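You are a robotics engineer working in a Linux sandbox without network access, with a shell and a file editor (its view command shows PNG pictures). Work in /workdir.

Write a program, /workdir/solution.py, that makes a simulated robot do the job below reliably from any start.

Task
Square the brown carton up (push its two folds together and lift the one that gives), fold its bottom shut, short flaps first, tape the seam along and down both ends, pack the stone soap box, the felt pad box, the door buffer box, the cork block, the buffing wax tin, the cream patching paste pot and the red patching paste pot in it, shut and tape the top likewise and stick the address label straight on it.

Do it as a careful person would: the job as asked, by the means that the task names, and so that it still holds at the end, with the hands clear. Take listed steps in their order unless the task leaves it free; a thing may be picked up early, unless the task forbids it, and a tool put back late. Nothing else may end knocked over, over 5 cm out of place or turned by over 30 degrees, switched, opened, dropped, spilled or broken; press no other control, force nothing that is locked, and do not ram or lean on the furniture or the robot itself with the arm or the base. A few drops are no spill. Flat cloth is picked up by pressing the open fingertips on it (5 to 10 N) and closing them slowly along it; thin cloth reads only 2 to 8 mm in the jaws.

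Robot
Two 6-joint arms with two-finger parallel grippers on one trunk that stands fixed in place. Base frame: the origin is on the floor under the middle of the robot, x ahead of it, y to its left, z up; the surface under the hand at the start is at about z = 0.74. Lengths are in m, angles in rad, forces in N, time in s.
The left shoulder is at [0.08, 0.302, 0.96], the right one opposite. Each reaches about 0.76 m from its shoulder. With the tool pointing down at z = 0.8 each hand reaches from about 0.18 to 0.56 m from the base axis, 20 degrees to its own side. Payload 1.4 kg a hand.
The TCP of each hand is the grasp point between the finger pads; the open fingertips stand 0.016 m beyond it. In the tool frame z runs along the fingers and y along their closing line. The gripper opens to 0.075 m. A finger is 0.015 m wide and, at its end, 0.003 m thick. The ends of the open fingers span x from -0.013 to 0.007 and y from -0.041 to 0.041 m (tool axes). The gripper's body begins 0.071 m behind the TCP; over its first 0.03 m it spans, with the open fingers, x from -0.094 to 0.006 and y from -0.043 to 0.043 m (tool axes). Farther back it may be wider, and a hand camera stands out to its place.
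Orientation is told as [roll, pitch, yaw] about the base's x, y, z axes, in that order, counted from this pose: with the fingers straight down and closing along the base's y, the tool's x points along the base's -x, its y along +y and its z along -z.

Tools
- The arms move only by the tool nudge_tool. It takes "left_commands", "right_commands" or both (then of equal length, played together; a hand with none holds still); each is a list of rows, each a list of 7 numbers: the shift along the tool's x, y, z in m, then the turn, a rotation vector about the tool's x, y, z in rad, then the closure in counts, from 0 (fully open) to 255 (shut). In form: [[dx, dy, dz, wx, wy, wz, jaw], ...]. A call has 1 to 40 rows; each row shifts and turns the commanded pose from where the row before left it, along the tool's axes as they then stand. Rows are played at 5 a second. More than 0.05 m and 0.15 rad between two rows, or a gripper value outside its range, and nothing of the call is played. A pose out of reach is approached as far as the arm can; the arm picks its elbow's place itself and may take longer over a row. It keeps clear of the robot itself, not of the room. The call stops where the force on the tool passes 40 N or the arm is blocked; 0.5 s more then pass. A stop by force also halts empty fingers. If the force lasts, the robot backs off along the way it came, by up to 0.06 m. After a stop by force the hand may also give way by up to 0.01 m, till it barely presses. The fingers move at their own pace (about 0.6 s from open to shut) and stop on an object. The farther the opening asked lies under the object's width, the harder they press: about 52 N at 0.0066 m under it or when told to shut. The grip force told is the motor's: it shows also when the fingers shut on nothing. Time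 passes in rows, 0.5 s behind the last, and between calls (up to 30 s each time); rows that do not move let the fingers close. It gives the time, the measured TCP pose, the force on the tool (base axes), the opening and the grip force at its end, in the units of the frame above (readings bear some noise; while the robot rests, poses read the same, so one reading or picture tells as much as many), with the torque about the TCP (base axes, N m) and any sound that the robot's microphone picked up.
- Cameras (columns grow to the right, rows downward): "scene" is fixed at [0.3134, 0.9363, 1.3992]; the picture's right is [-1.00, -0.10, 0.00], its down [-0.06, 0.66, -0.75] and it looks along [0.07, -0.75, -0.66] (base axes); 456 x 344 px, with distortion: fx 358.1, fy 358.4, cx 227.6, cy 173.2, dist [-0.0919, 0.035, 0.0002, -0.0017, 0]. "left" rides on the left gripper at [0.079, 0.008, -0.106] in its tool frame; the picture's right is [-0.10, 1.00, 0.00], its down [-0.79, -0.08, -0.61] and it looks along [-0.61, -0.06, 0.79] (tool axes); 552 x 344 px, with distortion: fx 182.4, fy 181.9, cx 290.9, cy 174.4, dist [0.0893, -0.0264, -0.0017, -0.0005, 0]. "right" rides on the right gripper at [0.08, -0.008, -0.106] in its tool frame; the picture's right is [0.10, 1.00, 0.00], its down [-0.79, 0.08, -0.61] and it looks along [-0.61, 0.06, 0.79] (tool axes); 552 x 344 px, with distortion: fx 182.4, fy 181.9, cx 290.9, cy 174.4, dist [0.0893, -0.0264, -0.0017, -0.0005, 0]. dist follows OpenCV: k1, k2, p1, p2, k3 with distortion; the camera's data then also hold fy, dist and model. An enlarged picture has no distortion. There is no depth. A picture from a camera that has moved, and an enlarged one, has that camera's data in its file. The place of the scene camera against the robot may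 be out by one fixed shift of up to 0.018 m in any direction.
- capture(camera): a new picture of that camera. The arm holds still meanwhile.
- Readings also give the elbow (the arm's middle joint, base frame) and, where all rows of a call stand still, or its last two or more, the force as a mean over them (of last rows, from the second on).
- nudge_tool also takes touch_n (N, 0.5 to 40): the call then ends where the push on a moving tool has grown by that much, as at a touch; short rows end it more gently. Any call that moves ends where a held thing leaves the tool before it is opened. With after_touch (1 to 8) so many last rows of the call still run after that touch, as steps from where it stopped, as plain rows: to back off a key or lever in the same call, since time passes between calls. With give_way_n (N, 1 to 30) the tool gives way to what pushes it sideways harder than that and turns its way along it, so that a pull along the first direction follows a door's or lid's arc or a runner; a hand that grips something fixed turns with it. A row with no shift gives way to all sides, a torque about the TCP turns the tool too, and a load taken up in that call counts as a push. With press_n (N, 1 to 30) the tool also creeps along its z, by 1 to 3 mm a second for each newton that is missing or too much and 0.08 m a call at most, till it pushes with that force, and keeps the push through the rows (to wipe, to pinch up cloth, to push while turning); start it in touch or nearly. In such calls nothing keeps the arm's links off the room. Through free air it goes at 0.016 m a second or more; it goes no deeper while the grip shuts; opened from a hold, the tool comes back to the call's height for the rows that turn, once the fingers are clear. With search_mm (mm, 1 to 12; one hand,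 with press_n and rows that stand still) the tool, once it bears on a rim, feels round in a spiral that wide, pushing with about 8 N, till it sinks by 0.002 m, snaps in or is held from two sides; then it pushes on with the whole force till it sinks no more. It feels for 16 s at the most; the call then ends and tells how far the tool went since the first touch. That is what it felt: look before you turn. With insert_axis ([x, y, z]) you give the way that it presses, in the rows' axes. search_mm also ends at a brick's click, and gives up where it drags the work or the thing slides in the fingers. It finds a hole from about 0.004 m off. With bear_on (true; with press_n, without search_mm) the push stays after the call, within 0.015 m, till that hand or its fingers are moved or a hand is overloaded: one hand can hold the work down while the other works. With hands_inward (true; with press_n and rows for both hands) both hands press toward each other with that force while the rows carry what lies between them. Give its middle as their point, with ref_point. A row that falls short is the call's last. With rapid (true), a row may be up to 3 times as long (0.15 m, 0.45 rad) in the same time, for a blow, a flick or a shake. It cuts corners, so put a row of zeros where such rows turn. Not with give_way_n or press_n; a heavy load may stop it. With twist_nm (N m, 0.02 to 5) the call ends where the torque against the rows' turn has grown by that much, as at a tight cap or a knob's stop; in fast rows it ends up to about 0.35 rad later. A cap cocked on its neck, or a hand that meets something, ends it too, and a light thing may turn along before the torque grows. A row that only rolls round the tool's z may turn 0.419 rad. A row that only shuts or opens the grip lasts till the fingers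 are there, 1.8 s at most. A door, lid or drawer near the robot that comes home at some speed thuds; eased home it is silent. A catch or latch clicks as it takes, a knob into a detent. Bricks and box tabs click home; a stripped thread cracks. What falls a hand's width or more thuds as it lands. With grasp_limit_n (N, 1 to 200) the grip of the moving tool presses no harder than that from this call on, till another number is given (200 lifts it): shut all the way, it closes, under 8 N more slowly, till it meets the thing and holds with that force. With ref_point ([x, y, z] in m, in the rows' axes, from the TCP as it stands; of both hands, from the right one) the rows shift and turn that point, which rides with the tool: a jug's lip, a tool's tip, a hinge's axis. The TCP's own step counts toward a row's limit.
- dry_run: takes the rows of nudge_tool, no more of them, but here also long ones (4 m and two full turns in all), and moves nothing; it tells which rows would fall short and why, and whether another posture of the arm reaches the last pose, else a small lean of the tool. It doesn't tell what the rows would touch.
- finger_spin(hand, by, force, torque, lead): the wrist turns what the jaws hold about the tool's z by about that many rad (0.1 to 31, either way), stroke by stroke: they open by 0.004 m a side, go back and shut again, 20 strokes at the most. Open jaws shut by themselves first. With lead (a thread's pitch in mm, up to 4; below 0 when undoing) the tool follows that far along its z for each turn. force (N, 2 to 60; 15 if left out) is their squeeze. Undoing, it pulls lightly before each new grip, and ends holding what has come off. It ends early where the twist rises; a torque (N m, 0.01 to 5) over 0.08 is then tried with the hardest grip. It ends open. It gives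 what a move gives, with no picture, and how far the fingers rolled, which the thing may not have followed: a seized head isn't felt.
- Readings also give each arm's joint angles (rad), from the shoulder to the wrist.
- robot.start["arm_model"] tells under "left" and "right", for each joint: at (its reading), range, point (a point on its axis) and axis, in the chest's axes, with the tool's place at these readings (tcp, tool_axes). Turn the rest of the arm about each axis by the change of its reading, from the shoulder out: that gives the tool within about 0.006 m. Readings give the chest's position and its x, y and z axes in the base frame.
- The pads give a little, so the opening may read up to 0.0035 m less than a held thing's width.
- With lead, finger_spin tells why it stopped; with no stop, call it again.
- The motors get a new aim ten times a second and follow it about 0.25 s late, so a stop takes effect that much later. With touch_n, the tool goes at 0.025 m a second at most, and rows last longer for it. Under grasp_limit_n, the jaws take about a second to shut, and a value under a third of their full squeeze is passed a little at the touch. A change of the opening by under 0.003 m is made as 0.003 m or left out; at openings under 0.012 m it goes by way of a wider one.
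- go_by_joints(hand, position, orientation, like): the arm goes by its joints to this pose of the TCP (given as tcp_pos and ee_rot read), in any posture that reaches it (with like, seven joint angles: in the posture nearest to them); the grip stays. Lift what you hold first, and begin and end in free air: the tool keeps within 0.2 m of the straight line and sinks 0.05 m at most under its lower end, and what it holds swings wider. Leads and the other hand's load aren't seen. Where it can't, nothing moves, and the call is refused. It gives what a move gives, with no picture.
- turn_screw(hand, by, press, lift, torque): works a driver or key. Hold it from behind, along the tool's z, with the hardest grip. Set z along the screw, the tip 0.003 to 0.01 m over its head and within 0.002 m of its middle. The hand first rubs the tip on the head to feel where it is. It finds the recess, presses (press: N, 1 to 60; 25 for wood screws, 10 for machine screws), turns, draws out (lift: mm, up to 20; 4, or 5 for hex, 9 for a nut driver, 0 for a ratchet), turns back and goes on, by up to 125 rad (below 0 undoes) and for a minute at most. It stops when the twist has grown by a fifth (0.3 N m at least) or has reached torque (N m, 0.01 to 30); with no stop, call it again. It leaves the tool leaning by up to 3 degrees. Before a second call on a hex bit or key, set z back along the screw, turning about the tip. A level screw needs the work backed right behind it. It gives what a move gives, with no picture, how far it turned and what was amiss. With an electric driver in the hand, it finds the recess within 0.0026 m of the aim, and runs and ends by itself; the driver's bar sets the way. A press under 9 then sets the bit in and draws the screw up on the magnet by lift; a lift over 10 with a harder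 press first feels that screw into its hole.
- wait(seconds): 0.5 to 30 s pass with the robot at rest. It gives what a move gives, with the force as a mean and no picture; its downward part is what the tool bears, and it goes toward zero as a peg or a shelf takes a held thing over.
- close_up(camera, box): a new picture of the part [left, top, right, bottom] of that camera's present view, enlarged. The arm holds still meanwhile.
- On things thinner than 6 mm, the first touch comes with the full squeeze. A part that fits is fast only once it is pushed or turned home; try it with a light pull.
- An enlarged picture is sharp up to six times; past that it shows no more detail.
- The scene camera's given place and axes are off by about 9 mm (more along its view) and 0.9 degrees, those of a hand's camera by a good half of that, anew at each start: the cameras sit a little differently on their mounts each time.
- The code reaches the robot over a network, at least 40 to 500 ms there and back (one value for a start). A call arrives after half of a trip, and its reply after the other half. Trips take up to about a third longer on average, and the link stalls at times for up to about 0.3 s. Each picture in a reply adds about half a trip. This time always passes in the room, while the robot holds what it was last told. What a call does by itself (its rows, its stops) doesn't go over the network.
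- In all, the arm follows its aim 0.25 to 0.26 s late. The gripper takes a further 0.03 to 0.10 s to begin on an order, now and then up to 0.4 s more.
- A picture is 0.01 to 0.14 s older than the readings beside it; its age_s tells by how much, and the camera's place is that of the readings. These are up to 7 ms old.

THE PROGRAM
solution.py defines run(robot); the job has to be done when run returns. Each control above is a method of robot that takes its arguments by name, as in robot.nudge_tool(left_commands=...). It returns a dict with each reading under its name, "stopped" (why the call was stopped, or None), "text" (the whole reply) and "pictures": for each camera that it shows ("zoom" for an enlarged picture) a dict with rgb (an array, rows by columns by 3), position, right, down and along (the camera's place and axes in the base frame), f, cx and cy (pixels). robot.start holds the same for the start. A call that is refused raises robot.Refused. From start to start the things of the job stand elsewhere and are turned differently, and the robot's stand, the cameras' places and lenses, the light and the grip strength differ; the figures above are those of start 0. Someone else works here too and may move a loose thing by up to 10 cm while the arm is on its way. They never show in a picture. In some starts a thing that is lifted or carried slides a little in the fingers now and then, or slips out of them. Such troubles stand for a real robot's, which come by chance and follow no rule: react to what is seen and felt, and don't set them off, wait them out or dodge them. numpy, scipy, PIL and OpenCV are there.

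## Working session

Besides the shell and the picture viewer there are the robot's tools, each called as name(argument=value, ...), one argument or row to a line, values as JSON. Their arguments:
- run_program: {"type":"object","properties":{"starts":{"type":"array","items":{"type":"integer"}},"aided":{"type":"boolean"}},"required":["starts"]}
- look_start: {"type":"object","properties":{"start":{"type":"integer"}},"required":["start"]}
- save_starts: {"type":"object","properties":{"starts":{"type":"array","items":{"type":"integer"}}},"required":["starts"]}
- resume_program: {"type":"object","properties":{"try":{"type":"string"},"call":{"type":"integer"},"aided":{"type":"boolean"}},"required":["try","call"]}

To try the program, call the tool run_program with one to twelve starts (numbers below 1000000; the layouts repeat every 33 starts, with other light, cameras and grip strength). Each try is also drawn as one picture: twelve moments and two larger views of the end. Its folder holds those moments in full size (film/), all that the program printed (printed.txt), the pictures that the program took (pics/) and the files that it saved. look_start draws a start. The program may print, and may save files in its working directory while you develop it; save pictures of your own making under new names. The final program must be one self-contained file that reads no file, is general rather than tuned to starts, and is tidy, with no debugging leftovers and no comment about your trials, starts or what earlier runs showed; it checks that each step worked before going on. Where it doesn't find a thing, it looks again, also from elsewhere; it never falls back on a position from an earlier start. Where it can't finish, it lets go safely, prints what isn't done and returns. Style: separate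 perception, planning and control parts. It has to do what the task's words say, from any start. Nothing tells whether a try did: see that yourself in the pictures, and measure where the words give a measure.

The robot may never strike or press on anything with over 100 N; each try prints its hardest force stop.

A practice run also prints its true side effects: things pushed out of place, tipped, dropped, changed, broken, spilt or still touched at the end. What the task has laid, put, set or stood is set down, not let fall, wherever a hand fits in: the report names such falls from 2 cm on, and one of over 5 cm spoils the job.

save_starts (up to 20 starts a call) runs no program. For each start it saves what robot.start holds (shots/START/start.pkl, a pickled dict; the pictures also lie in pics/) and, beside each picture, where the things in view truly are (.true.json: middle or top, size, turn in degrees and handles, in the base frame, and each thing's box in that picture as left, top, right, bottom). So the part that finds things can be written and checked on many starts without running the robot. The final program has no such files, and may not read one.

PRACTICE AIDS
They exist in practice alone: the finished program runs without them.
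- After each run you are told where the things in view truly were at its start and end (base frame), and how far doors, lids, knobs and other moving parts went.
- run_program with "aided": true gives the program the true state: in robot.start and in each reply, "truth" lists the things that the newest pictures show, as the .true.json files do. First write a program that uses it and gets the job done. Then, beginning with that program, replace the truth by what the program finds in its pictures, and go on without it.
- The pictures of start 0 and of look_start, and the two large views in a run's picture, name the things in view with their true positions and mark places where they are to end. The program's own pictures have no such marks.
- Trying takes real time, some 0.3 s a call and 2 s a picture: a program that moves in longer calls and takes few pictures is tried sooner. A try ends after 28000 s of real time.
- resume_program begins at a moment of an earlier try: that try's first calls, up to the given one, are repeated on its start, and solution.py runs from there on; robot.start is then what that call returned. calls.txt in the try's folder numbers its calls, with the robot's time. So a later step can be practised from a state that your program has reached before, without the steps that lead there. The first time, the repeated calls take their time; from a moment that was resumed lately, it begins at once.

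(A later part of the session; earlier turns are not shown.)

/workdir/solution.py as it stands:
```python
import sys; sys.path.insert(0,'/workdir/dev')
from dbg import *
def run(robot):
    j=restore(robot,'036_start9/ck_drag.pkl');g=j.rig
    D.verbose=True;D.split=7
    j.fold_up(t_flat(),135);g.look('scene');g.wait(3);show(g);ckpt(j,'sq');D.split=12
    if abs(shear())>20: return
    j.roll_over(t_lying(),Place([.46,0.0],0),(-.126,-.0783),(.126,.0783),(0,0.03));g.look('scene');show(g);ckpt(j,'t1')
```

```bash
cd /workdir; cat src/40_eyes.py src/50_planning.py src/60_job.py; cat dev/dbg.py
```

```text
class Eyes:
    def __init__(self, rig):
        self.rig = rig


# ======================================================================================================================
# Planning
# ======================================================================================================================

# Postures for the first look round, (x, y, z, pitch, roll, spin) for the left and the right hand.
SURVEY = [
    ((0.36, 0.33, 0.98, 20, 0, 0), (0.36, -0.33, 0.98, 20, 0, 0)),
    ((0.42, 0.13, 0.89, 21, 7, 61), (0.35, -0.28, 0.93, 34, -7, 105)),
    ((0.35, 0.47, 1.0, 26, -8, 129), (0.36, -0.09, 0.9, 26, 3, 117)),
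    ((0.44, 0.36, 0.93, 51, -18, 70), (0.45, -0.05, 0.89, 9, -5, 138)),
    ((0.43, 0.44, 0.97, 1, 23, -1), (0.47, 0.01, 0.99, 27, 23, 94)),
    ((0.35, 0.35, 0.96, 11, 42, -56), (0.41, -0.04, 0.92, 14, 30, 107)),
    ((0.49, 0.49, 1.02, 24, -3, -75), (0.52, 0.0, 0.9, 22, 2, 129)),
    ((0.33, 0.33, 0.95, 16, -25, -84), (0.33, -0.04, 0.95, 37, -5, 110)),
    ((0.4, -0.04, 0.98, 13, -23, 16), (0.37, -0.49, 0.99, 15, 9, 33)),
    ((0.33, 0.08, 0.99, 44, 14, -100), (0.42, -0.38, 1.02, 18, 26, -83)),
    ((0.38, 0.09, 0.93, 8, -23, -123), (0.43, -0.47, 0.92, 27, 24, -132)),
    ((0.48, -0.1, 0.99, 18, -36, -143), (0.39, -0.43, 0.92, 44, 12, -124)),
]
REST = {hand: (np.array([0.36, 0.33 * SIDE[hand], 1.03]), facing(0, 35)) for hand in HANDS}
FOLD_OPENING = 0.022


def easiest(hand, ways, enough=0.15):
    """The first of these ways (lists of poses) that the arm follows with ease, or else the one it follows best."""
    best, most = None, -np.inf
    for way in ways:
        margin = min(reach_margin(hand, pose) for pose in way)
        if margin > most:
            best, most = way, margin
        if margin > enough:
            break
    return best


def backed(pose, by):
    return pose[0] - pose[1][:, 2] * by, pose[1]


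def drag_way(hand, start, end):
    """Shut fingertips on the flat carton, from one place of it to another."""
    along = 0.06 if hand == 'left' else -0.17
    places = [start.toward(end, part) for part in np.linspace(0, 1, 8)]
    return easiest(hand, ([with_point(place.at(along, 0, FLAT_TOP), facing(place.yaw, pitch, -roll * SIDE[hand]))
                           for place in places] for pitch in (0, -10, 10, 20, 30) for roll in (15, 25)))


def fold_way(flat, rise):
    """The right hand's pose for each angle of the end walls: one fingertip at the right fold, one over the top."""
    def pose(angle, pitch):
        fold = flat.at(-FLAT_LEFT - END_WALL * cosd(angle), 0, BENCH + CARD + END_WALL * sind(angle) + rise)
        axes = facing(flat.yaw, np.interp(angle, [30, 100], [0, pitch]), np.interp(angle, [20, 70], [28, 14]))
        return with_point(fold - Z * np.interp(angle, [2, 30], [0, 0.002]), axes, TIP - Y * FOLD_OPENING / 2)

    pitches = (0, 10, 20, 30, 40)
    margins = [min(reach_margin('right', pose(angle, pitch)) for angle in (60, 90, 120, 145)) for pitch in pitches]
    pitch = pitches[int(np.argmax(np.minimum(margins, 0.2)))]
    return lambda angle: pose(angle, pitch)


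def clamp_pose(hand, carton, point, pitch, slant):
    """Both open fingertips on an end wall. They point pitch degrees below its far side, slant off the wall's normal."""
    inward = -SIDE[hand] * carton.left
    ahead = carton.far * cosd(pitch) - Z * sind(pitch)
    axes = pointing(inward * cosd(slant) + ahead * sind(slant), inward * sind(slant) - ahead * cosd(slant))
    return with_point(point - inward * (HALF_LENGTH + CARD / 2), axes, TIP + X * 0.006)


def roll_ways(start, end, low, high, grip, pitch=20):
    """Both hands' ways to turn the carton a quarter turn, its top away from the robot, and carry it to a new place.

    Before the turn it spans low to high (far, up) from its walls' middle; grip is (far, up) from there too."""
    corners = np.array(list(itertools.product(*zip(low, high))))
    steps = [(0, 0, 0), (0, 0, 0.02)] + [(90 * part, part, 0.02) for part in np.linspace(0, 1, 13)[1:]] + [(90, 1, 0)]
    holds = []
    for angle, part, lift in steps:
        place = start.toward(end, part)
        turn = np.array([[cosd(angle), sind(angle)], [-sind(angle), cosd(angle)]])
        far, up = turn @ grip
        holds.append((place, place.at(0, far, BENCH + lift + up - (corners @ turn.T)[:, 1].min()), pitch + angle))
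    slants = [(a, b) for a in (35, 25, 43, 15) for b in (35, 25, 43, 15)]
    return {hand: easiest(hand, ([clamp_pose(hand, *hold, a + (b - a) * i / (len(holds) - 1))
                                  for i, hold in enumerate(holds)] for a, b in slants)) for hand in HANDS}


# ======================================================================================================================
# The job
# ======================================================================================================================

class Job:
    def __init__(self, robot):
        self.rig = Rig(robot)
        self.eyes = Eyes(self.rig)

    def swing(self, opening=None, **poses):
        """Through free air to these poses."""
        return self.rig.play(*[self.rig.path(hand).swing(pose, opening=opening) for hand, pose in poses.items()])

    def survey(self):
        rig = self.rig
        calibration = Calibration(rig.arms)
        for poses in SURVEY + SURVEY[:1]:
            rig.play(*[rig.path(hand).swing((pose[:3], facing(0, *pose[3:]))).hold() for hand, pose in zip(HANDS, poses)])
            for hand in HANDS:
                calibration.add(rig.look(hand))
                if sum(mark[0] == hand for mark in calibration.marks) < 4:
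                    calibration.add_fingers(rig.look(hand, FINGER_BOX))
        if calibration.solve() > 0.0015:
            raise Trouble("the hand cameras' pictures of the bench don't agree")
        for hand in HANDS:
            rig.arms[hand].goal = rig.pose(hand)
        self.eyes.overview = calibration.views

    def drag_flat(self, start, end):
        rig = self.rig
        ways = {hand: drag_way(hand, start, end) for hand in HANDS}
        self.swing(0, **{hand: shifted(ways[hand][0], Z * 0.08) for hand in HANDS})
        paths = []
        for hand, way in ways.items():
            path = rig.path(hand).line(shifted(way[0], Z * 0.012)).line(way[0], rows=2).hold(2, push=-Z * 5)
            for pose in way[1:]:
                path.line(pose, rows=1 + int(norm(end.centre - start.centre) / 0.1))
            paths.append(path.hold().hold(push=ZERO).by(Z * 0.06))
        rig.play(*paths)

    def fold_up(self, flat, peak, rise=0.0):
        """Push the folds together, lift the right one, and bend the walls on to the peak angle so that they stay up."""
        rig = self.rig
        stop = with_point(flat.at(FLAT_LEFT, 0, BENCH + 0.003), facing(flat.yaw, 0, -35), TIP - Y * 0.003)
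        at_fold = fold_way(flat, rise)
        rig.play(rig.path('left').swing(shifted(stop, flat.left * 0.014 + Z * 0.05), opening=0).by(-Z * 0.05, rows=4),
                 rig.path('right').swing(shifted(at_fold(2), Z * 0.05 - flat.left * 0.014), opening=FOLD_OPENING)
                 .by(-Z * 0.05, rows=4))
        rig.settle('right', tolerance=0.001)
        left = rig.path('left').hold(push=-Z * 2).line(stop, rows=3).hold(2, push=-Z * 2 - flat.left * 8)
        right = rig.path('right').hold().line(at_fold(2), rows=3).hold(2, push=flat.left * 6)
        for angle in (2, 2, 2, 4, 6, 8, 10, 12, 14, 16, 19, 22, 26, *range(30, 95, 5)):
            squeeze = min(np.interp(angle, [8, 14, 30, 60, 90], [26, 16, 8, 4, 2.5]), right.push @ flat.left + 7)
            left.hold(push=-Z * 2 - flat.left * squeeze)
            right.through([at_fold(angle)], push=flat.left * squeeze - Z * np.interp(angle, [10, 40, 80], [0, 2, 6]))
        rig.play(left, right)
        rig.play(rig.path('left').by(flat.left * 0.015 + Z * 0.01, rows=3, push=ZERO).by(flat.left * 0.06 + Z * 0.12))
        right = rig.path('right').through([at_fold(angle) for angle in np.linspace(95, peak, 10)], push=-Z * 4).hold(3)
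        right.through([at_fold(angle) for angle in np.linspace(peak, 100, 8)], push=-Z * 2)
        rig.play(right.hold(2, push=ZERO).by(Z * 0.03 - flat.left * 0.02, step=0.012)
                 .swing((flat.at(-0.2, 0, 0.98), facing(0, 30))))

    def roll_over(self, start, end, low, high, grip):
        rig = self.rig
        ways = roll_ways(start, end, low, high, grip)
        outward = {hand: start.left * SIDE[hand] for hand in HANDS}
        self.swing(0.055, **{hand: shifted(ways[hand][0], outward[hand] * 0.05 + Z * 0.05) for hand in HANDS})
        rig.play(*[rig.path(hand).line(shifted(ways[hand][0], outward[hand] * 0.02)) for hand in HANDS])
        rig.settle(*HANDS)
        rig.play(*[rig.path(hand).line(ways[hand][0], rows=4).hold(4, push=-outward[hand] * 7) for hand in HANDS])
        paths = {hand: rig.path(hand) for hand in HANDS}
        for left, right in list(zip(ways['left'], ways['right']))[1:]:
            squeeze = unit(right[0] - left[0]) * 7
            paths['left'].through([between(paths['left'].pose, left, 0.5), left], push=squeeze)
            paths['right'].through([between(paths['right'].pose, right, 0.5), right], push=-squeeze)
        for hand, path in paths.items():
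            path.hold(2).hold(3, push=ZERO).by(end.left * SIDE[hand] * 0.03, rows=3).swing(REST[hand])
        rig.play(*paths.values())
import time,pickle,os,sys,json,traceback
import job
from job import *
np.set_printoptions(precision=4,suppress=True,linewidth=200)
_log=[None]
def log(*a):
    if _log[0] is None: _log[0]=open('log.txt','a')
    print(*a,file=_log[0],flush=True)
class D: n=0;T={};all=[];tag='';keep=True;verbose=False;split=0;fix=(.009,.001,1.2)
_call=Rig.call;_look=Rig.look;_play=Rig.play
def note(r):
    for t in r.get('truth',[]):
        t=dict(t)
        for k in ('centre','top'):
            if k in t: t[k]=(about_z(rad(D.fix[2]))@t[k]+[D.fix[0],D.fix[1],0]).round(4).tolist()
        if 'yaw' in t: t['yaw']+=D.fix[2]
        D.T[t['name'].replace('brown carton ','')]=dict(t,n=D.n)
    if 'truth' in r: D.all=r['truth']
def call(s,tool,**k):
    r=_call(s,tool,**k);D.n+=1;note(r);return r
def look(s,camera,box=None):
    v=_look(s,camera,box)
    if D.keep:
        os.makedirs('v',exist_ok=True);nm=f"v/{D.n:03d}_{camera[0]}{'z' if box is not None else ''}_{sys._getframe(1).f_code.co_name[:12]}"
        cv2.imwrite(nm+'.png',v.rgb[...,::-1]);pickle.dump((v,D.all),open(nm+'.pkl','wb'));v.name=nm
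    return v
def play(s,*paths,**k):
    for p in paths:
        m=min(reach_margin(p.hand,r[0]) for r in p.rows)
        if m<0: log('  !! margin',p.hand,round(m,2),[np.degrees(solve_arm(p.hand,r[0])[0]).round() for r in p.rows if reach_margin(p.hand,r[0])==m][0])
    fr=sys._getframe(1)
    n=max(len(p.rows) for p in paths)
    if D.split and n>D.split and fr.f_code.co_name!='swing':
        import copy
        for i in range(0,n,D.split):
            qs=[copy.copy(p) for p in paths]
            for q in qs: q.rows=q.rows[i:i+D.split] or q.rows[-1:]
            ok=_play(s,*qs,**k)
            if not ok or i+D.split>=n: break
            show(s,f' .{i+D.split}',[p.hand for p in paths])
    else: ok=_play(s,*paths,**k)
    if not ok: log(f'  STOP #{D.n} {fr.f_code.co_name}:{fr.f_lineno}',s.stop[:150])
    if D.verbose: show(s,f'{fr.f_code.co_name}',[p.hand for p in paths],True)
    return ok
Rig.call=call;Rig.look=look;Rig.play=play
def state():
    o=[]
    for k,t in D.T.items():
        if t['n']>=D.n and 'now' in t and abs(t['now'])>2.5 and 'wall' not in k: o.append(f"{''.join(w[0] for w in k.split())}={t['now']:.0f}")
    if any(k.endswith('wall') and t['n']>=D.n for k,t in D.T.items()): o.append(f'W={90-shear():.1f}')
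    t=D.T.get('brown carton')
    if t and t['n']>=D.n: o.append(f"|{[round(x*1000) for x in t['centre']]} y{t['yaw']:.0f} t{t['tilt']}")
    return ' '.join(sorted(o))
def show(g,tag='',hands=HANDS,st=True):
    o=f"#{D.n} t={g.reply['clock']:.0f} {tag}"
    for h in hands:
        p,R=g.pose(h)
        o+=f" {h[0].upper()}{(p*1000).round().astype(int).tolist()} e{(g.miss(h)*1000).round().astype(int).tolist()} F{np.round(g.reply[h+'_wrist_force']).astype(int).tolist()} w{g.width(h)*1000:.0f}"
    log((o+(' '+state() if st else '')).replace(', ',','))
def ckpt(obj,name):
    g=obj if isinstance(obj,Rig) else obj.rig
    rb,rp=g.robot,g.reply;g.robot=None;g.reply={k:v for k,v in rp.items() if k!='pictures'}
    pickle.dump((obj,D.n,D.T,D.all),open(f'ck_{name}.pkl','wb'));g.robot,g.reply=rb,rp
    log('CKPT',name,'call',D.n,'t',rp['clock'])
def restore(robot,path):
    obj,D.n,D.T,D.all=pickle.load(open('/workdir/runs/'+path,'rb'))
    (obj if isinstance(obj,Rig) else obj.rig).robot=robot
    return obj
def shear():
    ws=[(v['n'],v['now'] if 'back' not in k else 180-v['now']) for k,v in D.T.items() if k.endswith('wall')]
    return 90-max(ws)[1]
def t_flat():
    t=D.T['brown carton'];return Place(t['centre'],t['yaw']+90)
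def t_lying():
    t=D.T['brown carton'];p=Place(t['centre'],wrap(t['yaw']+90,180));return Place(p.at(-0.0765*sind(shear())),p.yaw)
def t_stand():
    t=D.T['brown carton'];sh=shear();a=wrap(t['yaw'],180);fr=np.array(t['centre']);i=np.array(D.T['inside']['top'])
    s=np.sign((i-fr)@heading(a));return Place(fr+s*0.0765*heading(a-sh),a-sh/2)
def t_gun():
    t=D.T['red tape gun'];p=Place(t['centre'],t['yaw']);return Place(p.at(0.008,0.033),p.yaw)
def zoom(g,point,half,cam='scene'):
    v=g.lenses[cam] if cam=='scene' else g.look(cam)
    u=v.project(np.array(point,float));r=half*v.lens[0,0]/norm(point-v.position);H,W=v.rgb.shape[:2]
    return g.look(cam,[max(0,u[0]-r*1.3),max(0,u[1]-r),min(W,u[0]+r*1.3),min(H,u[1]+r)])
```

```bash
cd /workdir; cat dev/ctl1.py; cat dev/search_gun.py; echo ------; cat runs/027_start9/solution.py; echo -----; cat runs/030_start9/solution.py; echo -----; cat runs/031_start9/solution.py
```

```text
import time, pickle, json, os, sys
from cam0 import *
np.set_printoptions(precision=4,suppress=True,linewidth=200)
HANDS=('left','right')
FRIC=np.radians([0.25,0.8,0.75,0.6,0.62,0.55])
KP=np.array([80,80,80,10,10,10.]);FLEX=np.radians([0.1,0.1,0.3,0.2,0.2,0.2])
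def jac(h,q,pt=(0,0,0)):
    sh,el,wr,ce,tcp,R,ax=arm_chain(h,q);pt=tcp+R@np.asarray(pt,float)
    piv=np.array([[0.06,0.3*SIDE[h],0.96],sh,el,wr,ce,ce])
    return np.cross(ax,pt-piv).T
def ori(yaw=0,pitch=0,roll=0,spin=0):
    """degrees; pitch>0 points the fingers along the heading, roll>0 to its left"""
    y,p,r,s=np.radians([yaw,pitch,roll,spin])
    return rot(Z,y)@rot(Y,-p)@rot(X,r)@rot(Z,s)@DOWN
def aim(z,x):
    z=unit(z);x=unit(np.asarray(x,float)-z*(z@np.asarray(x,float)));return np.c_[x,np.cross(z,x),z]
def jawc(w): return int(np.clip(round(255*(1-w/0.075)),0,255))
_log=[None]
def log(*a):
    if _log[0] is None: _log[0]=open('log.txt','a')
    print(*a,file=_log[0],flush=True)
def slerp(a,b,t): return a[0]+(b[0]-a[0])*t,Rot.from_rotvec(rotvec(b[1]@a[1].T)*t).as_matrix()@a[1]
class Rig:
    def __init__(s,robot,fit=None,state=None):
        s.robot=robot; s.r=robot.start; s.n=0; s.dt=0; s.T={}; s.note(s.r); s.user={}
        if state is not None:
            s.__dict__.update(state); s.r=dict(state['r']); s.F=state.get('F',{h:np.zeros(3) for h in HANDS}); s.pt=state.get('pt',{h:np.array([0,0,.016]) for h in HANDS}); return
        x=pickle.load(open(fit,'rb'))[0]
        s.off={h:np.radians(x[18*k:18*k+6]) for k,h in enumerate(HANDS)}
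        s.comp={h:np.radians(x[18*k+12:18*k+18]) for k,h in enumerate(HANDS)}
        s.mount={}
        for k,h in enumerate(HANDS):
            v=View(s.r['pictures'][h]);R=from_rpy(s.r[h+'_ee_rot'])
            s.mount[h]=(np.array([0.0795,0.0076*SIDE[h],-0.1062])+x[18*k+6:18*k+9]*1e-3,Rot.from_rotvec(np.radians(x[18*k+9:18*k+12])).as_matrix()@R.T@v.R)
        s.raw={h:(np.array(s.r[h+'_tcp_pos']),from_rpy(s.r[h+'_ee_rot'])) for h in HANDS}
        s.cmd={h:s.pose(h) for h in HANDS}
        s.dir={h:np.zeros(6) for h in HANDS}; s.bias={h:np.zeros(6) for h in HANDS}
        s.jaw={h:0 for h in HANDS}; s.F={h:np.zeros(3) for h in HANDS}; s.pt={h:np.array([0,0,.016]) for h in HANDS}
    def ckpt(s,name):
        st={k:v for k,v in s.__dict__.items() if k!='robot'};st['r']={k:v for k,v in s.r.items() if k!='pictures'}
        pickle.dump(st,open(f'ck_{name}.pkl','wb'));print('CKPT',name,'call',s.n,'t',s.r['clock'])
    def note(s,r):
        for t in r.get('truth',[]): s.T[t['name'].replace('brown carton ','')]=dict(t,n=s.n)
    def q(s,h):
        q=joints_for(h,np.array(s.r[h+'_tcp_pos']),from_rpy(s.r[h+'_ee_rot']))[0]
        q=(q+np.delete(s.r[h+'_joint angles'],2))/2
        return q+s.off[h]+s.comp[h]*gravity_torques(h,q)-FLEX*(s.F[h]@jac(h,q,s.pt[h]))
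    def pose(s,h): return arm_chain(h,s.q(h))[4:6]
    def call(s,name,**k):
        t=time.time(); r=getattr(s.robot,name)(**k); s.n+=1
        if 'left_tcp_pos' in r: s.r=r
        s.note(r); s.dt=time.time()-t
        return r
    def show(s,tag,hands=HANDS):
        for h in hands:
            p,R=s.pose(h);cp,cR=s.cmd[h]
            log(f"#{s.n} {tag} t={s.r['clock']} rt={s.dt:.1f} {h[0]} p={p.round(3)} e={((p-cp)*1000).round(0)} re={np.degrees(rotvec(R@cR.T)).round(1)} F={s.r[h+'_wrist_force']} w={s.r[h+'_gripper_width']} g={s.r[h+'_grasp_force']}"+(f" STOP={s.r['stopped']}" if s.r['stopped'] else ''))
        for k,v in s.r.items():
            if k not in ('text','pictures','truth','stopped','clock','arm_model') and not k.startswith(('left_','right_','chest')) and 'allow a turn' not in k: log('    ',k,':',v)
    def carton(s,tag=''):
        o=[]
        for k,t in s.T.items():
            if t['n']>=s.n-2 and ('flap' in k or 'wall' in k): o.append(f"{''.join(w[0] for w in k.split())}={t['now']:.0f}")
        t=s.T.get('brown carton');i=s.T.get('inside')
        log('   carton',tag,' '.join(sorted(o)),(t['centre'],t['yaw'],t['tilt']) if t and t['n']>=s.n-2 else '')
    def follow(s,paths,**k):
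        n=max(len(v) for v in paths.values())
        for i0 in range(0,n,40):
            a={}
            for h,path in paths.items():
                rows=[];p0,R0=s.raw[h];qp=joints_for(h,*s.cmd[h])[0]
                for i in range(i0,min(n,i0+40)):
                    w=path[min(i,len(path)-1)]
                    if len(w)>2 and w[2] is not None: s.jaw[h]=w[2]
                    q=joints_for(h,w[0],w[1])[0]
                    s.dir[h]=np.clip(s.dir[h]+(q-qp)/0.003,-1,1);qp=q
                    if len(w)>3: s.F[h]=w[3]
                    qr=q-s.off[h]-s.comp[h]*gravity_torques(h,q)+s.dir[h]*FRIC+s.bias[h]+(1/KP+FLEX)*(s.F[h]@jac(h,q,s.pt[h]))
                    qc=np.clip(qr,LIMITS[:,0]+.012,LIMITS[:,1]-.012)
                    if np.abs(qc-qr).max()>0.02: log('  !! limit',h,i,(qr-qc).round(2))
                    p,R=arm_chain(h,qc)[4:6]
                    d=R0.T@(p-p0);v=rotvec(R0.T@R)
                    d*=min(1,0.0495/(np.linalg.norm(d)+1e-9));v*=min(1,0.149/(np.linalg.norm(v)+1e-9))
                    rows.append([*map(float,d),*map(float,v),int(s.jaw[h])]);p0,R0=p0+R0@d,R0@Rot.from_rotvec(v).as_matrix()
                a[h+'_commands']=rows;s.raw[h]=(p0,R0);s.cmd[h]=(w[0],w[1])
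            r=s.call('nudge_tool',**a,**k)
            if any('out of reach' in k for k in r): log('  CLIPPED',[v for k,v in r.items() if 'out of reach' in k]); s.resync([h for h in paths if any(k.startswith(h+' hand out') for k in r)]); break
            if r['stopped']:
                log('  STOPPED',r['stopped'])
                for h in paths:
                    s.raw[h]=(np.array(s.r[h+'_tcp_pos']),from_rpy(s.r[h+'_ee_rot']));s.cmd[h]=s.pose(h);s.F[h]=np.zeros(3);s.dir[h]*=0;s.bias[h]*=0
                break
        return r
    def resync(s,hands):
        for h in hands:
            p=np.array(s.r[h+'_tcp_pos']);rp=s.r[h+'_ee_rot']
            s.raw[h]=(p,from_rpy(rp));s.F[h]=np.zeros(3);s.cmd[h]=s.pose(h);s.dir[h]*=0;s.bias[h]*=0
    def settle(s,hands=HANDS,n=2,tol=0.002):
        for i in range(n):
            hs=[h for h in hands if np.linalg.norm(s.pose(h)[0]-s.cmd[h][0])>tol]
            if not hs: break
            for h in hs:
                e=joints_for(h,*s.cmd[h])[0]-s.q(h)
                big=np.abs(e)>0.002
                same=np.sign(e)*s.dir[h]>0.9
                s.bias[h]+=np.where(big&same,0.8*e,0)
                s.dir[h]=np.where(big,np.sign(e),s.dir[h])
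            s.follow({h:[s.cmd[h]]*2 for h in hs})
    def line(s,a,b,n): return [slerp(a,b,t) for t in np.arange(1,n+1)/n]
    def go(s,left=None,right=None,step=0.03,turn=0.11,jaw=None,free=False,force=None,n=1,**k):
        g={h:v for h,v in (('left',left),('right',right)) if v is not None}
        g={h:(np.array(v[0],float),s.cmd[h][1] if v[1] is None else v[1]) for h,v in g.items()}
        n=max(max(int(np.ceil(np.linalg.norm(v[0]-s.cmd[h][0])/step)),int(np.ceil(np.linalg.norm(rotvec(v[1]@s.cmd[h][1].T))/turn)),n) for h,v in g.items())
        if jaw is not None:
            for h in g: s.jaw[h]=jaw[h] if isinstance(jaw,dict) else jaw
        paths={h:s.line(s.cmd[h],v,n)+[v] for h,v in g.items()}
        if force is not None:
            for h in force: paths[h]=[(w[0],w[1],None,s.F[h]+(np.asarray(force[h],float)-s.F[h])*min(1,(i+1)/n)) for i,w in enumerate(paths[h])]
        if free:
            for h in g: s.bias[h]*=0
        r=s.follow(paths,**k)
        if free: s.settle(list(g))
        return r
    def rel(s,h,d,**k): return s.go(**{h:(s.cmd[h][0]+d,None)},**k)
    def grip(s,h,jaw,**k):
        s.jaw[h]=jaw
        return s.follow({h:[s.cmd[h]]*3},**k)
    def view(s,c,pic):
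        v=View(pic)
        if c in HANDS:
            p,R=s.pose(c);v.p=p+R@s.mount[c][0];v.R=R@s.mount[c][1]
        return v
    def keep(s,v,name):
        os.makedirs('v',exist_ok=True);cv2.imwrite(f'v/{s.n:03d}_{name}.png',v.rgb[...,::-1])
        pickle.dump((v,{h:s.pose(h) for h in HANDS},s.T),open(f'v/{s.n:03d}_{name}.pkl','wb'))
    def cap(s,c,name=''):
        v=s.view(c,s.call('capture',camera=c)['pictures'][c]);s.keep(v,c[0]+'_'+name);return v
    def zoom(s,c,P,rad,name=''):
        v=s.view(c,s.robot.start['pictures'][c]) if c in s.robot.start.get('pictures',{}) else s.view(c,s.user['pic_'+c])
        u=v.project(P);k=v.K[0,0]*rad/np.linalg.norm(np.asarray(P)-v.p)
        W=456 if c=='scene' else 552
        box=[max(0,u[0]-k),max(0,u[1]-k*.75),min(W,u[0]+k),min(344,u[1]+k*.75)]
        v=s.view(c,s.call('close_up',camera=c,box=[int(b) for b in box])['pictures']['zoom']);s.keep(v,c[0]+'z_'+name);return v
def start(robot,run=None,ck=None):
    if ck: return Rig(robot,state=pickle.load(open(f'/workdir/runs/{ck}','rb')))
    g=Rig(robot,fit=f'/workdir/runs/{run}/fit.pkl')
    for c in ('left','right','scene'): g.user['pic_'+c]={k:v for k,v in robot.start['pictures'][c].items() if k!='rgb'}
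    return g
def frame(g):
    t=g.T['brown carton'];c=np.array(t['centre']);c[2]=0.74;a=t['yaw']+90
    return c,a,rot(Z,np.radians(a))@Y,rot(Z,np.radians(a))@X
tip=lambda p,R:(p-R@[0,0,0.016],R)
def tipof(g,h):
    p,R=g.pose(h);return p+R@[0,0,0.016]
def where(g,tag=''):
    o=[]
    for k,t in g.T.items():
        if t['n']>=g.n and ('flap' in k or 'wall' in k or k=='brown carton'): o.append(f"{''.join(w[0] for w in k.split())}"+(str(t['centre']) if 'flap' not in k else '')+(f"={t['now']:.0f}" if 'now' in t else f" y{t['yaw']} t{t['tilt']}"))
    log('   where',tag,' '.join(sorted(o)))
def cframe(g):
    a,b=np.array(g.T['left wall']['centre']),np.array(g.T['right wall']['centre'])
    l=a-b;l[2]=0;l=unit(l)
    if l[1]<0: l=-l
    c=(a+b)/2;c[2]=0.74
    return c,np.degrees(np.arctan2(-l[0],l[1])),l,np.cross(l,Z)
def axes(a):
    l=rot(Z,np.radians(a))@Y;return l,np.cross(l,Z)
def flap_pinch(E,a,th,gam,psi=35,d=0.022,back=0.0):
    l,f=axes(a);t,gm,ps=np.radians([th,gam,psi])
    ft=f*np.cos(t)-Z*np.sin(t);ut=Z*np.cos(t)+f*np.sin(t)
    fd=-f*np.cos(gm)+Z*np.sin(gm)
    H=np.asarray(E,float)-ft*0.1765+ut*0.155
    z=-(fd*np.cos(ps)+l*np.sin(ps))
    return H+fd*(0.0755-d)-z*back,aim(z,l)
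def lean(l,f,out,back,x):
    """fingers down, hand leaning toward +l by out and toward -f by back (degrees)"""
    return aim(-Z-l*np.tan(np.radians(out))+f*np.tan(np.radians(back)),x)
def short_pose(h,c,a,al,hz,r=0.06,gap=0.0,out=30):
    l,f=axes(a);s=SIDE[h];t=np.radians(al)
    e=Z*np.cos(t)-s*l*np.sin(t);n=Z*np.sin(t)+s*l*np.cos(t)
    p=np.array([c[0],c[1],hz])+s*l*0.112+e*r+n*(0.003+gap)-s*f*0.015
    R=lean(s*l,f,out,0 if h=='left' else 20,s*l)
    return tip(p,R),-n
def cstand(g):
    t=g.T['brown carton'];ws=[(v['n'],v['now'] if 'back' not in k else 180-v['now']) for k,v in g.T.items() if k.endswith('wall')]
    sh=90-max(ws)[1];a=(t['yaw']+180)%180-90;fr=np.array(t['centre']);i=np.array(g.T['inside']['top'])
    l,f=axes(a);s=np.sign((i-fr)@f)
    c=fr+s*0.0765*axes(a-sh)[1];c[2]=0.74
    return c,a-sh/2
def short_pose(h,c,a,al,hz,r=0.06,gap=0.0,out=None):
    l,f=axes(a);s=SIDE[h];t=np.radians(al)
    e=Z*np.cos(t)-s*l*np.sin(t);n=Z*np.sin(t)+s*l*np.cos(t)
    p=np.array([c[0],c[1],hz])+s*l*0.112+e*r+n*(0.003+gap)-s*f*0.015
    if h=='left': R=lean(l,f,35,0,l)
    else: R=lean(-l,f,20,np.interp(al,[0,90,135],[35,25,15]),-l-0.4*f)
    return tip(p,R),-n
def short_pose(h,c,a,al,hz,r=0.06,gap=0.0,bias=0.005):
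    l,f=axes(a);s=SIDE[h];t=np.radians(al)
    e=Z*np.cos(t)-s*l*np.sin(t);n=Z*np.sin(t)+s*l*np.cos(t)
    p=np.array([c[0],c[1],hz])+s*l*0.112+e*r+n*(0.003+gap)+s*f*bias
    R=lean(s*l,f,np.interp(al,[0,90,135],[42,38,32]),15 if h=='left' else np.interp(al,[0,90,135],[42,30,22]),-f)
    return tip(p,R),-n
def short_pose(h,c,a,al,hz,r=0.057,gap=0.0,bias=0.004,w=0.026):
    l,f=axes(a);s=SIDE[h];t=np.radians(al)
    e=Z*np.cos(t)-s*l*np.sin(t);n=Z*np.sin(t)+s*l*np.cos(t)
    p=np.array([c[0],c[1],hz])+s*l*0.112+e*r+n*(0.002+gap)+s*f*bias
    out=np.radians(np.interp(al,[0,30,70,135],[12,15,32,32]));back=np.radians(20 if h=='left' else np.interp(al,[0,90,135],[33,28,20]))
    y=s*l*np.cos(out)-Z*np.sin(out);z0=-Z*np.cos(out)-s*l*np.sin(out)
    z=z0*np.cos(back)+f*np.sin(back);R=aim(z,-f)
    return (p-y*w/2-z*0.016,R),-n
def sp(s,c,a,al,hz,r=0.052,gap=0.0,df=0.01):
    l,f=axes(a);t=np.radians(al)
    e=Z*np.cos(t)-s*l*np.sin(t);n=Z*np.sin(t)+s*l*np.cos(t)
    p=np.array([c[0],c[1],hz])+s*l*0.112+e*r+n*(0.006+gap)+f*df
    side=-10 if s>0 else np.interp(al,[0,90,135],[-25,-15,-10])
    for back in range(0,60,2):
        P=tip(p,lean(l,f,side,back,-l))
        if joints_for('right',*P)[1]>0.12: break
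    return P,-n
def travel(g,left=None,right=None,jaw=None,step=0.04,turn=0.13,**k):
    goals={h:v for h,v in (('left',left),('right',right)) if v is not None};paths={};n=2
    qs={h:(joints_for(h,*g.cmd[h])[0],joints_for(h,np.array(v[0],float),v[1])[0]) for h,v in goals.items()}
    for h,(q0,q1) in qs.items():
        P=[arm_chain(h,q0+(q1-q0)*t)[4:6] for t in np.linspace(0,1,11)]
        n=max(n,int(np.ceil(10*max(max(np.linalg.norm(b[0]-a[0])/step,np.linalg.norm(rotvec(b[1]@a[1].T))/turn) for a,b in zip(P,P[1:])))))
    for h,(q0,q1) in qs.items():
        p0,p1=g.cmd[h][0],np.array(goals[h][0],float)
        paths[h]=[(p0+(p1-p0)*t,arm_chain(h,q0+(q1-q0)*t)[5]) for t in list(np.arange(1,n+1)/n)+[1]]
        for i,(p,R) in enumerate(paths[h]):
            if joints_for(h,p,R)[1]<0.03: paths[h][i]=arm_chain(h,q0+(q1-q0)*min(1,(i+1)/n))[4:6]
        if jaw is not None: g.jaw[h]=jaw[h] if isinstance(jaw,dict) else jaw
    return g.follow(paths,**k)
def ramp(h,H,o,al,over=0.03,be=28,lift=0.0,skew=0):
    """H hinge middle, o outward normal of the wall"""
    t=np.radians(al);e=Z*np.cos(t)-o*np.sin(t);n=Z*np.sin(t)+o*np.cos(t)
    b=np.cross(Z,o);sh=np.array([0.06,0.3*SIDE[h],0])-H;b=b*np.sign(b@sh)
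    if al>90: be=np.interp(al,[90,140],[be,15])
    sl=np.radians(42.4-be)
    p=H+e*0.0755+(o*np.cos(sl)-Z*np.sin(sl))*over
    if al>78: p=H+e*(0.0755-min(over,0.03))+n*0.003
    for back in range(0,60,2):
        R=aim(-Z+o*np.tan(np.radians(be))-b*np.tan(np.radians(back)),o+b*np.tan(np.radians(skew)));P=(p+Z*lift-R@[-0.006,0,0.016],R)
        if joints_for(h,*P)[1]>0.1: break
    else: raise Exception(('unreachable',al,np.degrees(joints_for(h,*P)[0])))
    return P
def crease(h,H,o,f,w,d,out=0.0,df=-0.03):
    """jaws w wide, outer pad `out` off the wall, tips d below the hinge"""
    p=H+o*(0.002+out-w/2)-Z*d+f*df
    for back in range(0,60,2):
        P=tip(p,aim(-Z+f*np.tan(np.radians(back)),-f))
        if joints_for(h,*P)[1]>0.08: break
    return P
def lpinch(c,a,hz,s,al,psi,back=0.0,at=0.085,r=0.055,end=1):
    l,f=axes(a);o=f*s;t=np.radians(al);ps=np.radians(psi);l=l*end
    e=Z*np.cos(t)-o*np.sin(t);z=-(e*np.cos(ps)+l*np.sin(ps))
    return np.r_[c[:2],hz]+o*0.0765+l*at+e*r-z*back,aim(z,l*np.cos(ps)-e*np.sin(ps))
def gunframe(g):
    t=g.T['red tape gun'];R=rot(Z,np.radians(t['yaw']));c=np.array(t['centre'])
    return c+R@[0.033,0.008,0],t['yaw']
from ctl1 import *
def gun_pose(c,t,s,z,phi):
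    ph=np.radians(phi);u=-Z*np.cos(ph)+t*np.sin(ph);w=-Z*np.sin(ph)-t*np.cos(ph)
    return np.array([c[0],c[1],z])+t*s,np.c_[u,w,np.cross(u,w)]
WP=[(-0.135,-0.05,5),(-0.125,0.012,5),(-0.06,0.012,-15),(0.11,0.012,-35),(0.1215,-0.07,-50),(0.1215,-0.06,-15)]
def score(c,yaw,Rg,top,hand='right',show=False):
    t=rot(Z,np.radians(yaw))@X;m=9
    for s,dz,phi in WP:
        p,R=gun_pose(c,t,s,top+dz,phi)
        q,mm=joints_for(hand,p+R@[-0.192,0.033,0],R@Rg);m=min(m,mm)
        if show: print(np.degrees(q).round(0),round(mm,2),(p+R@[-0.192,0.033,0]).round(2))
        if m<-0.3 and not show: break
    return m
if __name__=='__main__':
  for rev in (0,180):
    for b in (-20,0,10,20,30,40,50):
        Rg=ori(rev,b);out=[]
        for top in (0.914,0.845):
            best=[]
            for x in np.arange(0.36,0.56,0.04):
                for y in np.arange(-0.2,0.21,0.05):
                    for yaw in range(0,360,10):
                        best.append((round(score((x,y),yaw,Rg,top),2),round(x,2),round(y,2),yaw))
            best.sort(reverse=True);out.append([tuple(map(float,v)) for v in best[:2]]+[sum(v[0]>0.1 for v in best)])
        print(rev,b,out,flush=True)
------
import sys; sys.path.insert(0,'/workdir/dev')
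from ctl1 import *
def run(robot):
    g=start(robot,ck='011_start9/ck_sq.pkl')
    c=np.array([0.482,0.049,0.74]);a=-2;l,f=axes(a);E0=c+f*0.126;psi=40
    g.go(right=([0.36,-0.25,0.98],ori(20,35,0)),left=([0.36,0.2,1.0],ori(-40,45,0,-30)),jaw=0,grasp_limit_n=200)
    g.go(left=flap_pinch(E0,a,0,20,psi,back=0.07),jaw=jawc(0.06))
    g.go(left=flap_pinch(E0,a,0,20,psi),step=0.015);where(g)
    g.go(left=flap_pinch(E0,a,5,20,psi),jaw=jawc(0.02),n=3);where(g)
    g.go(left=flap_pinch(E0+Z*0.003,a,18,20,psi),jaw=255,n=4,grasp_limit_n=30);g.show('pinch',['left']);where(g)
    a1=30;l1,f1=axes(a1);E1=np.array([0.45,-0.01,0.74])-f1*0.078
    Em=E0+f*((E1-E0)@f)
    for th,E,aa in ((35,E0+(Em-E0)*0.3+Z*.005,a),(55,E0+(Em-E0)*0.75+Z*.01,a),(70,Em+Z*.02,a+8),(85,E1+Z*.015,a1),(90,E1+Z*.008,a1),(90,E1,a1)):
        g.go(left=flap_pinch(E,aa,th,th+2,psi),step=0.02,turn=0.08);g.show(f'{th}',['left']);where(g)
    g.go(left=flap_pinch(E1,a1,90,92,psi),force={'left':-Z*3});g.show('press',['left']);where(g)
    g.cap('scene');g.ckpt('hold')
    c,a=cstand(g);log(c,a);l,f=axes(a);hz=0.9125
    for s in (1,-1):
        g.go(right=sp(s,c,a,30,hz,r=0.125)[0],jaw=255,grasp_limit_n=200)
        g.go(right=sp(s,c,a,0,hz,r=0.105,gap=0.02)[0])
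        g.go(right=sp(s,c,a,0,hz,gap=0.02)[0]);g.show('pre');where(g)
        for al in (0,20,40,60,80,100,120,140):
            P,n=sp(s,c,a,al,hz)
            g.go(right=P,left=g.cmd['left'],step=0.01,force={'right':n*3,'left':-Z*3-l*(n@l)*2});g.show(f'{al}');where(g)
        g.cap('scene')
        if s==1: g.call('wait',seconds=20);where(g,'20s')
        for al in (110,80,50):
            g.go(right=sp(s,c,a,al,hz)[0],left=g.cmd['left'],step=0.015,force={'right':np.zeros(3),'left':-Z*3});where(g,al)
        g.go(right=sp(s,c,a,45,hz,r=0.13)[0]);where(g)
    g.cap('scene');g.cap('right')
    g.ckpt('short')
-----
import sys; sys.path.insert(0,'/workdir/dev')
from ctl1 import *
def run(robot):
    g=start(robot,ck='023_start9/ck_short.pkl')
    c,a=cstand(g);log(c,a);l,f=axes(a);hz=0.9125
    travel(g,left=([0.36,0.3,1.03],ori(-20,45,0)),right=([0.45,-0.12,1.04],ori(20,40,0)),jaw=255);where(g)
    c,a=cstand(g);log(c,a);l,f=axes(a)
    for s,trials in ((1,((0.04,0),(0.04,20),(0.022,0),(0.022,20))),(-1,((0.022,0),(0.022,0),(0.012,0),(0.0,0)))):
        o=l*s
        travel(g,right=crease('right',np.r_[c[:2],hz]+o*0.112,o,f,0.06,-0.11,0.015),jaw=jawc(0.06))
        for w,t in trials:
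            H=np.r_[c[:2],hz]+o*0.112
            g.go(right=crease('right',H,o,f,0.06,-0.05,0.02),jaw=jawc(0.06))
            g.go(right=crease('right',H,o,f,0.06,0.0,0.008),step=0.015,force={'right':-Z*3})
            g.go(right=crease('right',H,o,f,0.06,0.025,0.004),step=0.015,force={'right':-Z*4});g.show('down',['right']);where(g)
            g.go(right=crease('right',H,o,f,w+0.003,0.025,0.0),n=5,jaw=jawc(w),grasp_limit_n=30);g.show(f'w{w}',['right']);where(g)
            g.cap('right');where(g,'cap')
            if t: g.call('wait',seconds=t);where(g,'held')
            g.go(right=crease('right',H,o,f,0.06,0.025,0.008),n=3,jaw=jawc(0.06),force={'right':Z*0})
            g.go(right=crease('right',H,o,f,0.06,-0.06,0.012));g.cap('right');where(g,'REST')
            c,a=cstand(g);l,f=axes(a);o=l*s
        travel(g,right=crease('right',H,o,f,0.06,-0.11,0.015))
    g.zoom('scene',np.r_[c[:2],0.95],0.16)
    g.ckpt('creased')
-----
import sys; sys.path.insert(0,'/workdir/dev')
from ctl1 import *
def run(robot):
    g=start(robot,ck='030_start9/ck_creased.pkl')
    c,a=cstand(g);log(c,a,g.T['red tape gun']);l,f=axes(a);hz=0.9165
    travel(g,right=([0.38,-0.36,0.95],ori(0,20,0)),jaw=0,grasp_limit_n=200)
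    for s,psi in ((-1,70),(1,48)):
        travel(g,left=lpinch(c,a,hz,s,0,psi,0.07),jaw=jawc(0.05))
        g.go(left=lpinch(c,a,hz,s,0,psi),step=0.02);where(g)
        g.grip('left',255,grasp_limit_n=40);g.show('pinch',['left']);where(g)
        if s<0:
            c=np.array([0.45,-0.03,0.74]);a=30
            g.go(left=lpinch(c+Z*0,a,hz,s,0,psi),step=0.015);where(g,'moved')
        for al in (20,40,60,76):
            g.go(left=lpinch(c,a,hz,s,al,psi),turn=0.08,force={'left':-Z*5});g.show(f'{al}',['left']);where(g)
        g.call('wait',seconds=5)
        g.zoom('scene',np.r_[c[:2],0.93],0.18)
        g.go(left=lpinch(c,a,hz,s,50,psi),force={'left':Z*0});where(g)
        g.grip('left',jawc(0.025))
        g.go(left=lpinch(c,a,hz,s,50,psi,0.07));where(g)
        c,a=cstand(g);l,f=axes(a)
    g.zoom('scene',np.r_[c[:2],0.93],0.18)
    g.ckpt('long')
    G,yw=gunframe(g);log(G,yw)
    def hp(G,yw,rev,dz,u=-0.10): return (G+rot(Z,np.radians(yw))@[u,-0.027,dz],ori(yw+rev))
    g.go(right=hp(G,yw,0,0.08),jaw=jawc(0.05),free=True)
    g.cap('right')
    g.go(right=hp(G,yw,0,-0.004),step=0.015);g.show('down',['right'])
    g.grip('right',255,grasp_limit_n=200);g.show('grip',['right'])
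    g.go(right=hp(G,yw,0,0.03),step=0.01);g.show('lift',['right']);g.call('wait',seconds=1);g.show('lift',['right']);log(g.r['right_moment'],g.T['red tape gun'])
    g.cap('right');log(g.T['red tape gun'])
    G2=G+[-0.03,0,0]
    g.go(right=hp(G2,70,0,0.03));g.go(right=hp(G2,70,0,-0.004),step=0.008);g.show('set',['right'])
    g.grip('right',jawc(0.05));g.go(right=hp(G2,70,0,0.09));g.cap('right');log(g.T['red tape gun'])
    G,yw=gunframe(g)
    travel(g,right=hp(G,yw,180,0.09,-0.085));g.cap('right')
    g.go(right=hp(G,yw,180,-0.004,-0.085),step=0.015);g.show('down',['right'])
    g.grip('right',255);g.show('grip',['right']);g.cap('right');log(g.T['red tape gun'])
    g.go(right=hp(G,yw,180,0.12,-0.085));g.show('lift',['right']);g.cap('right');g.cap('scene');log(g.T['red tape gun'])
    g.ckpt('gun')
```

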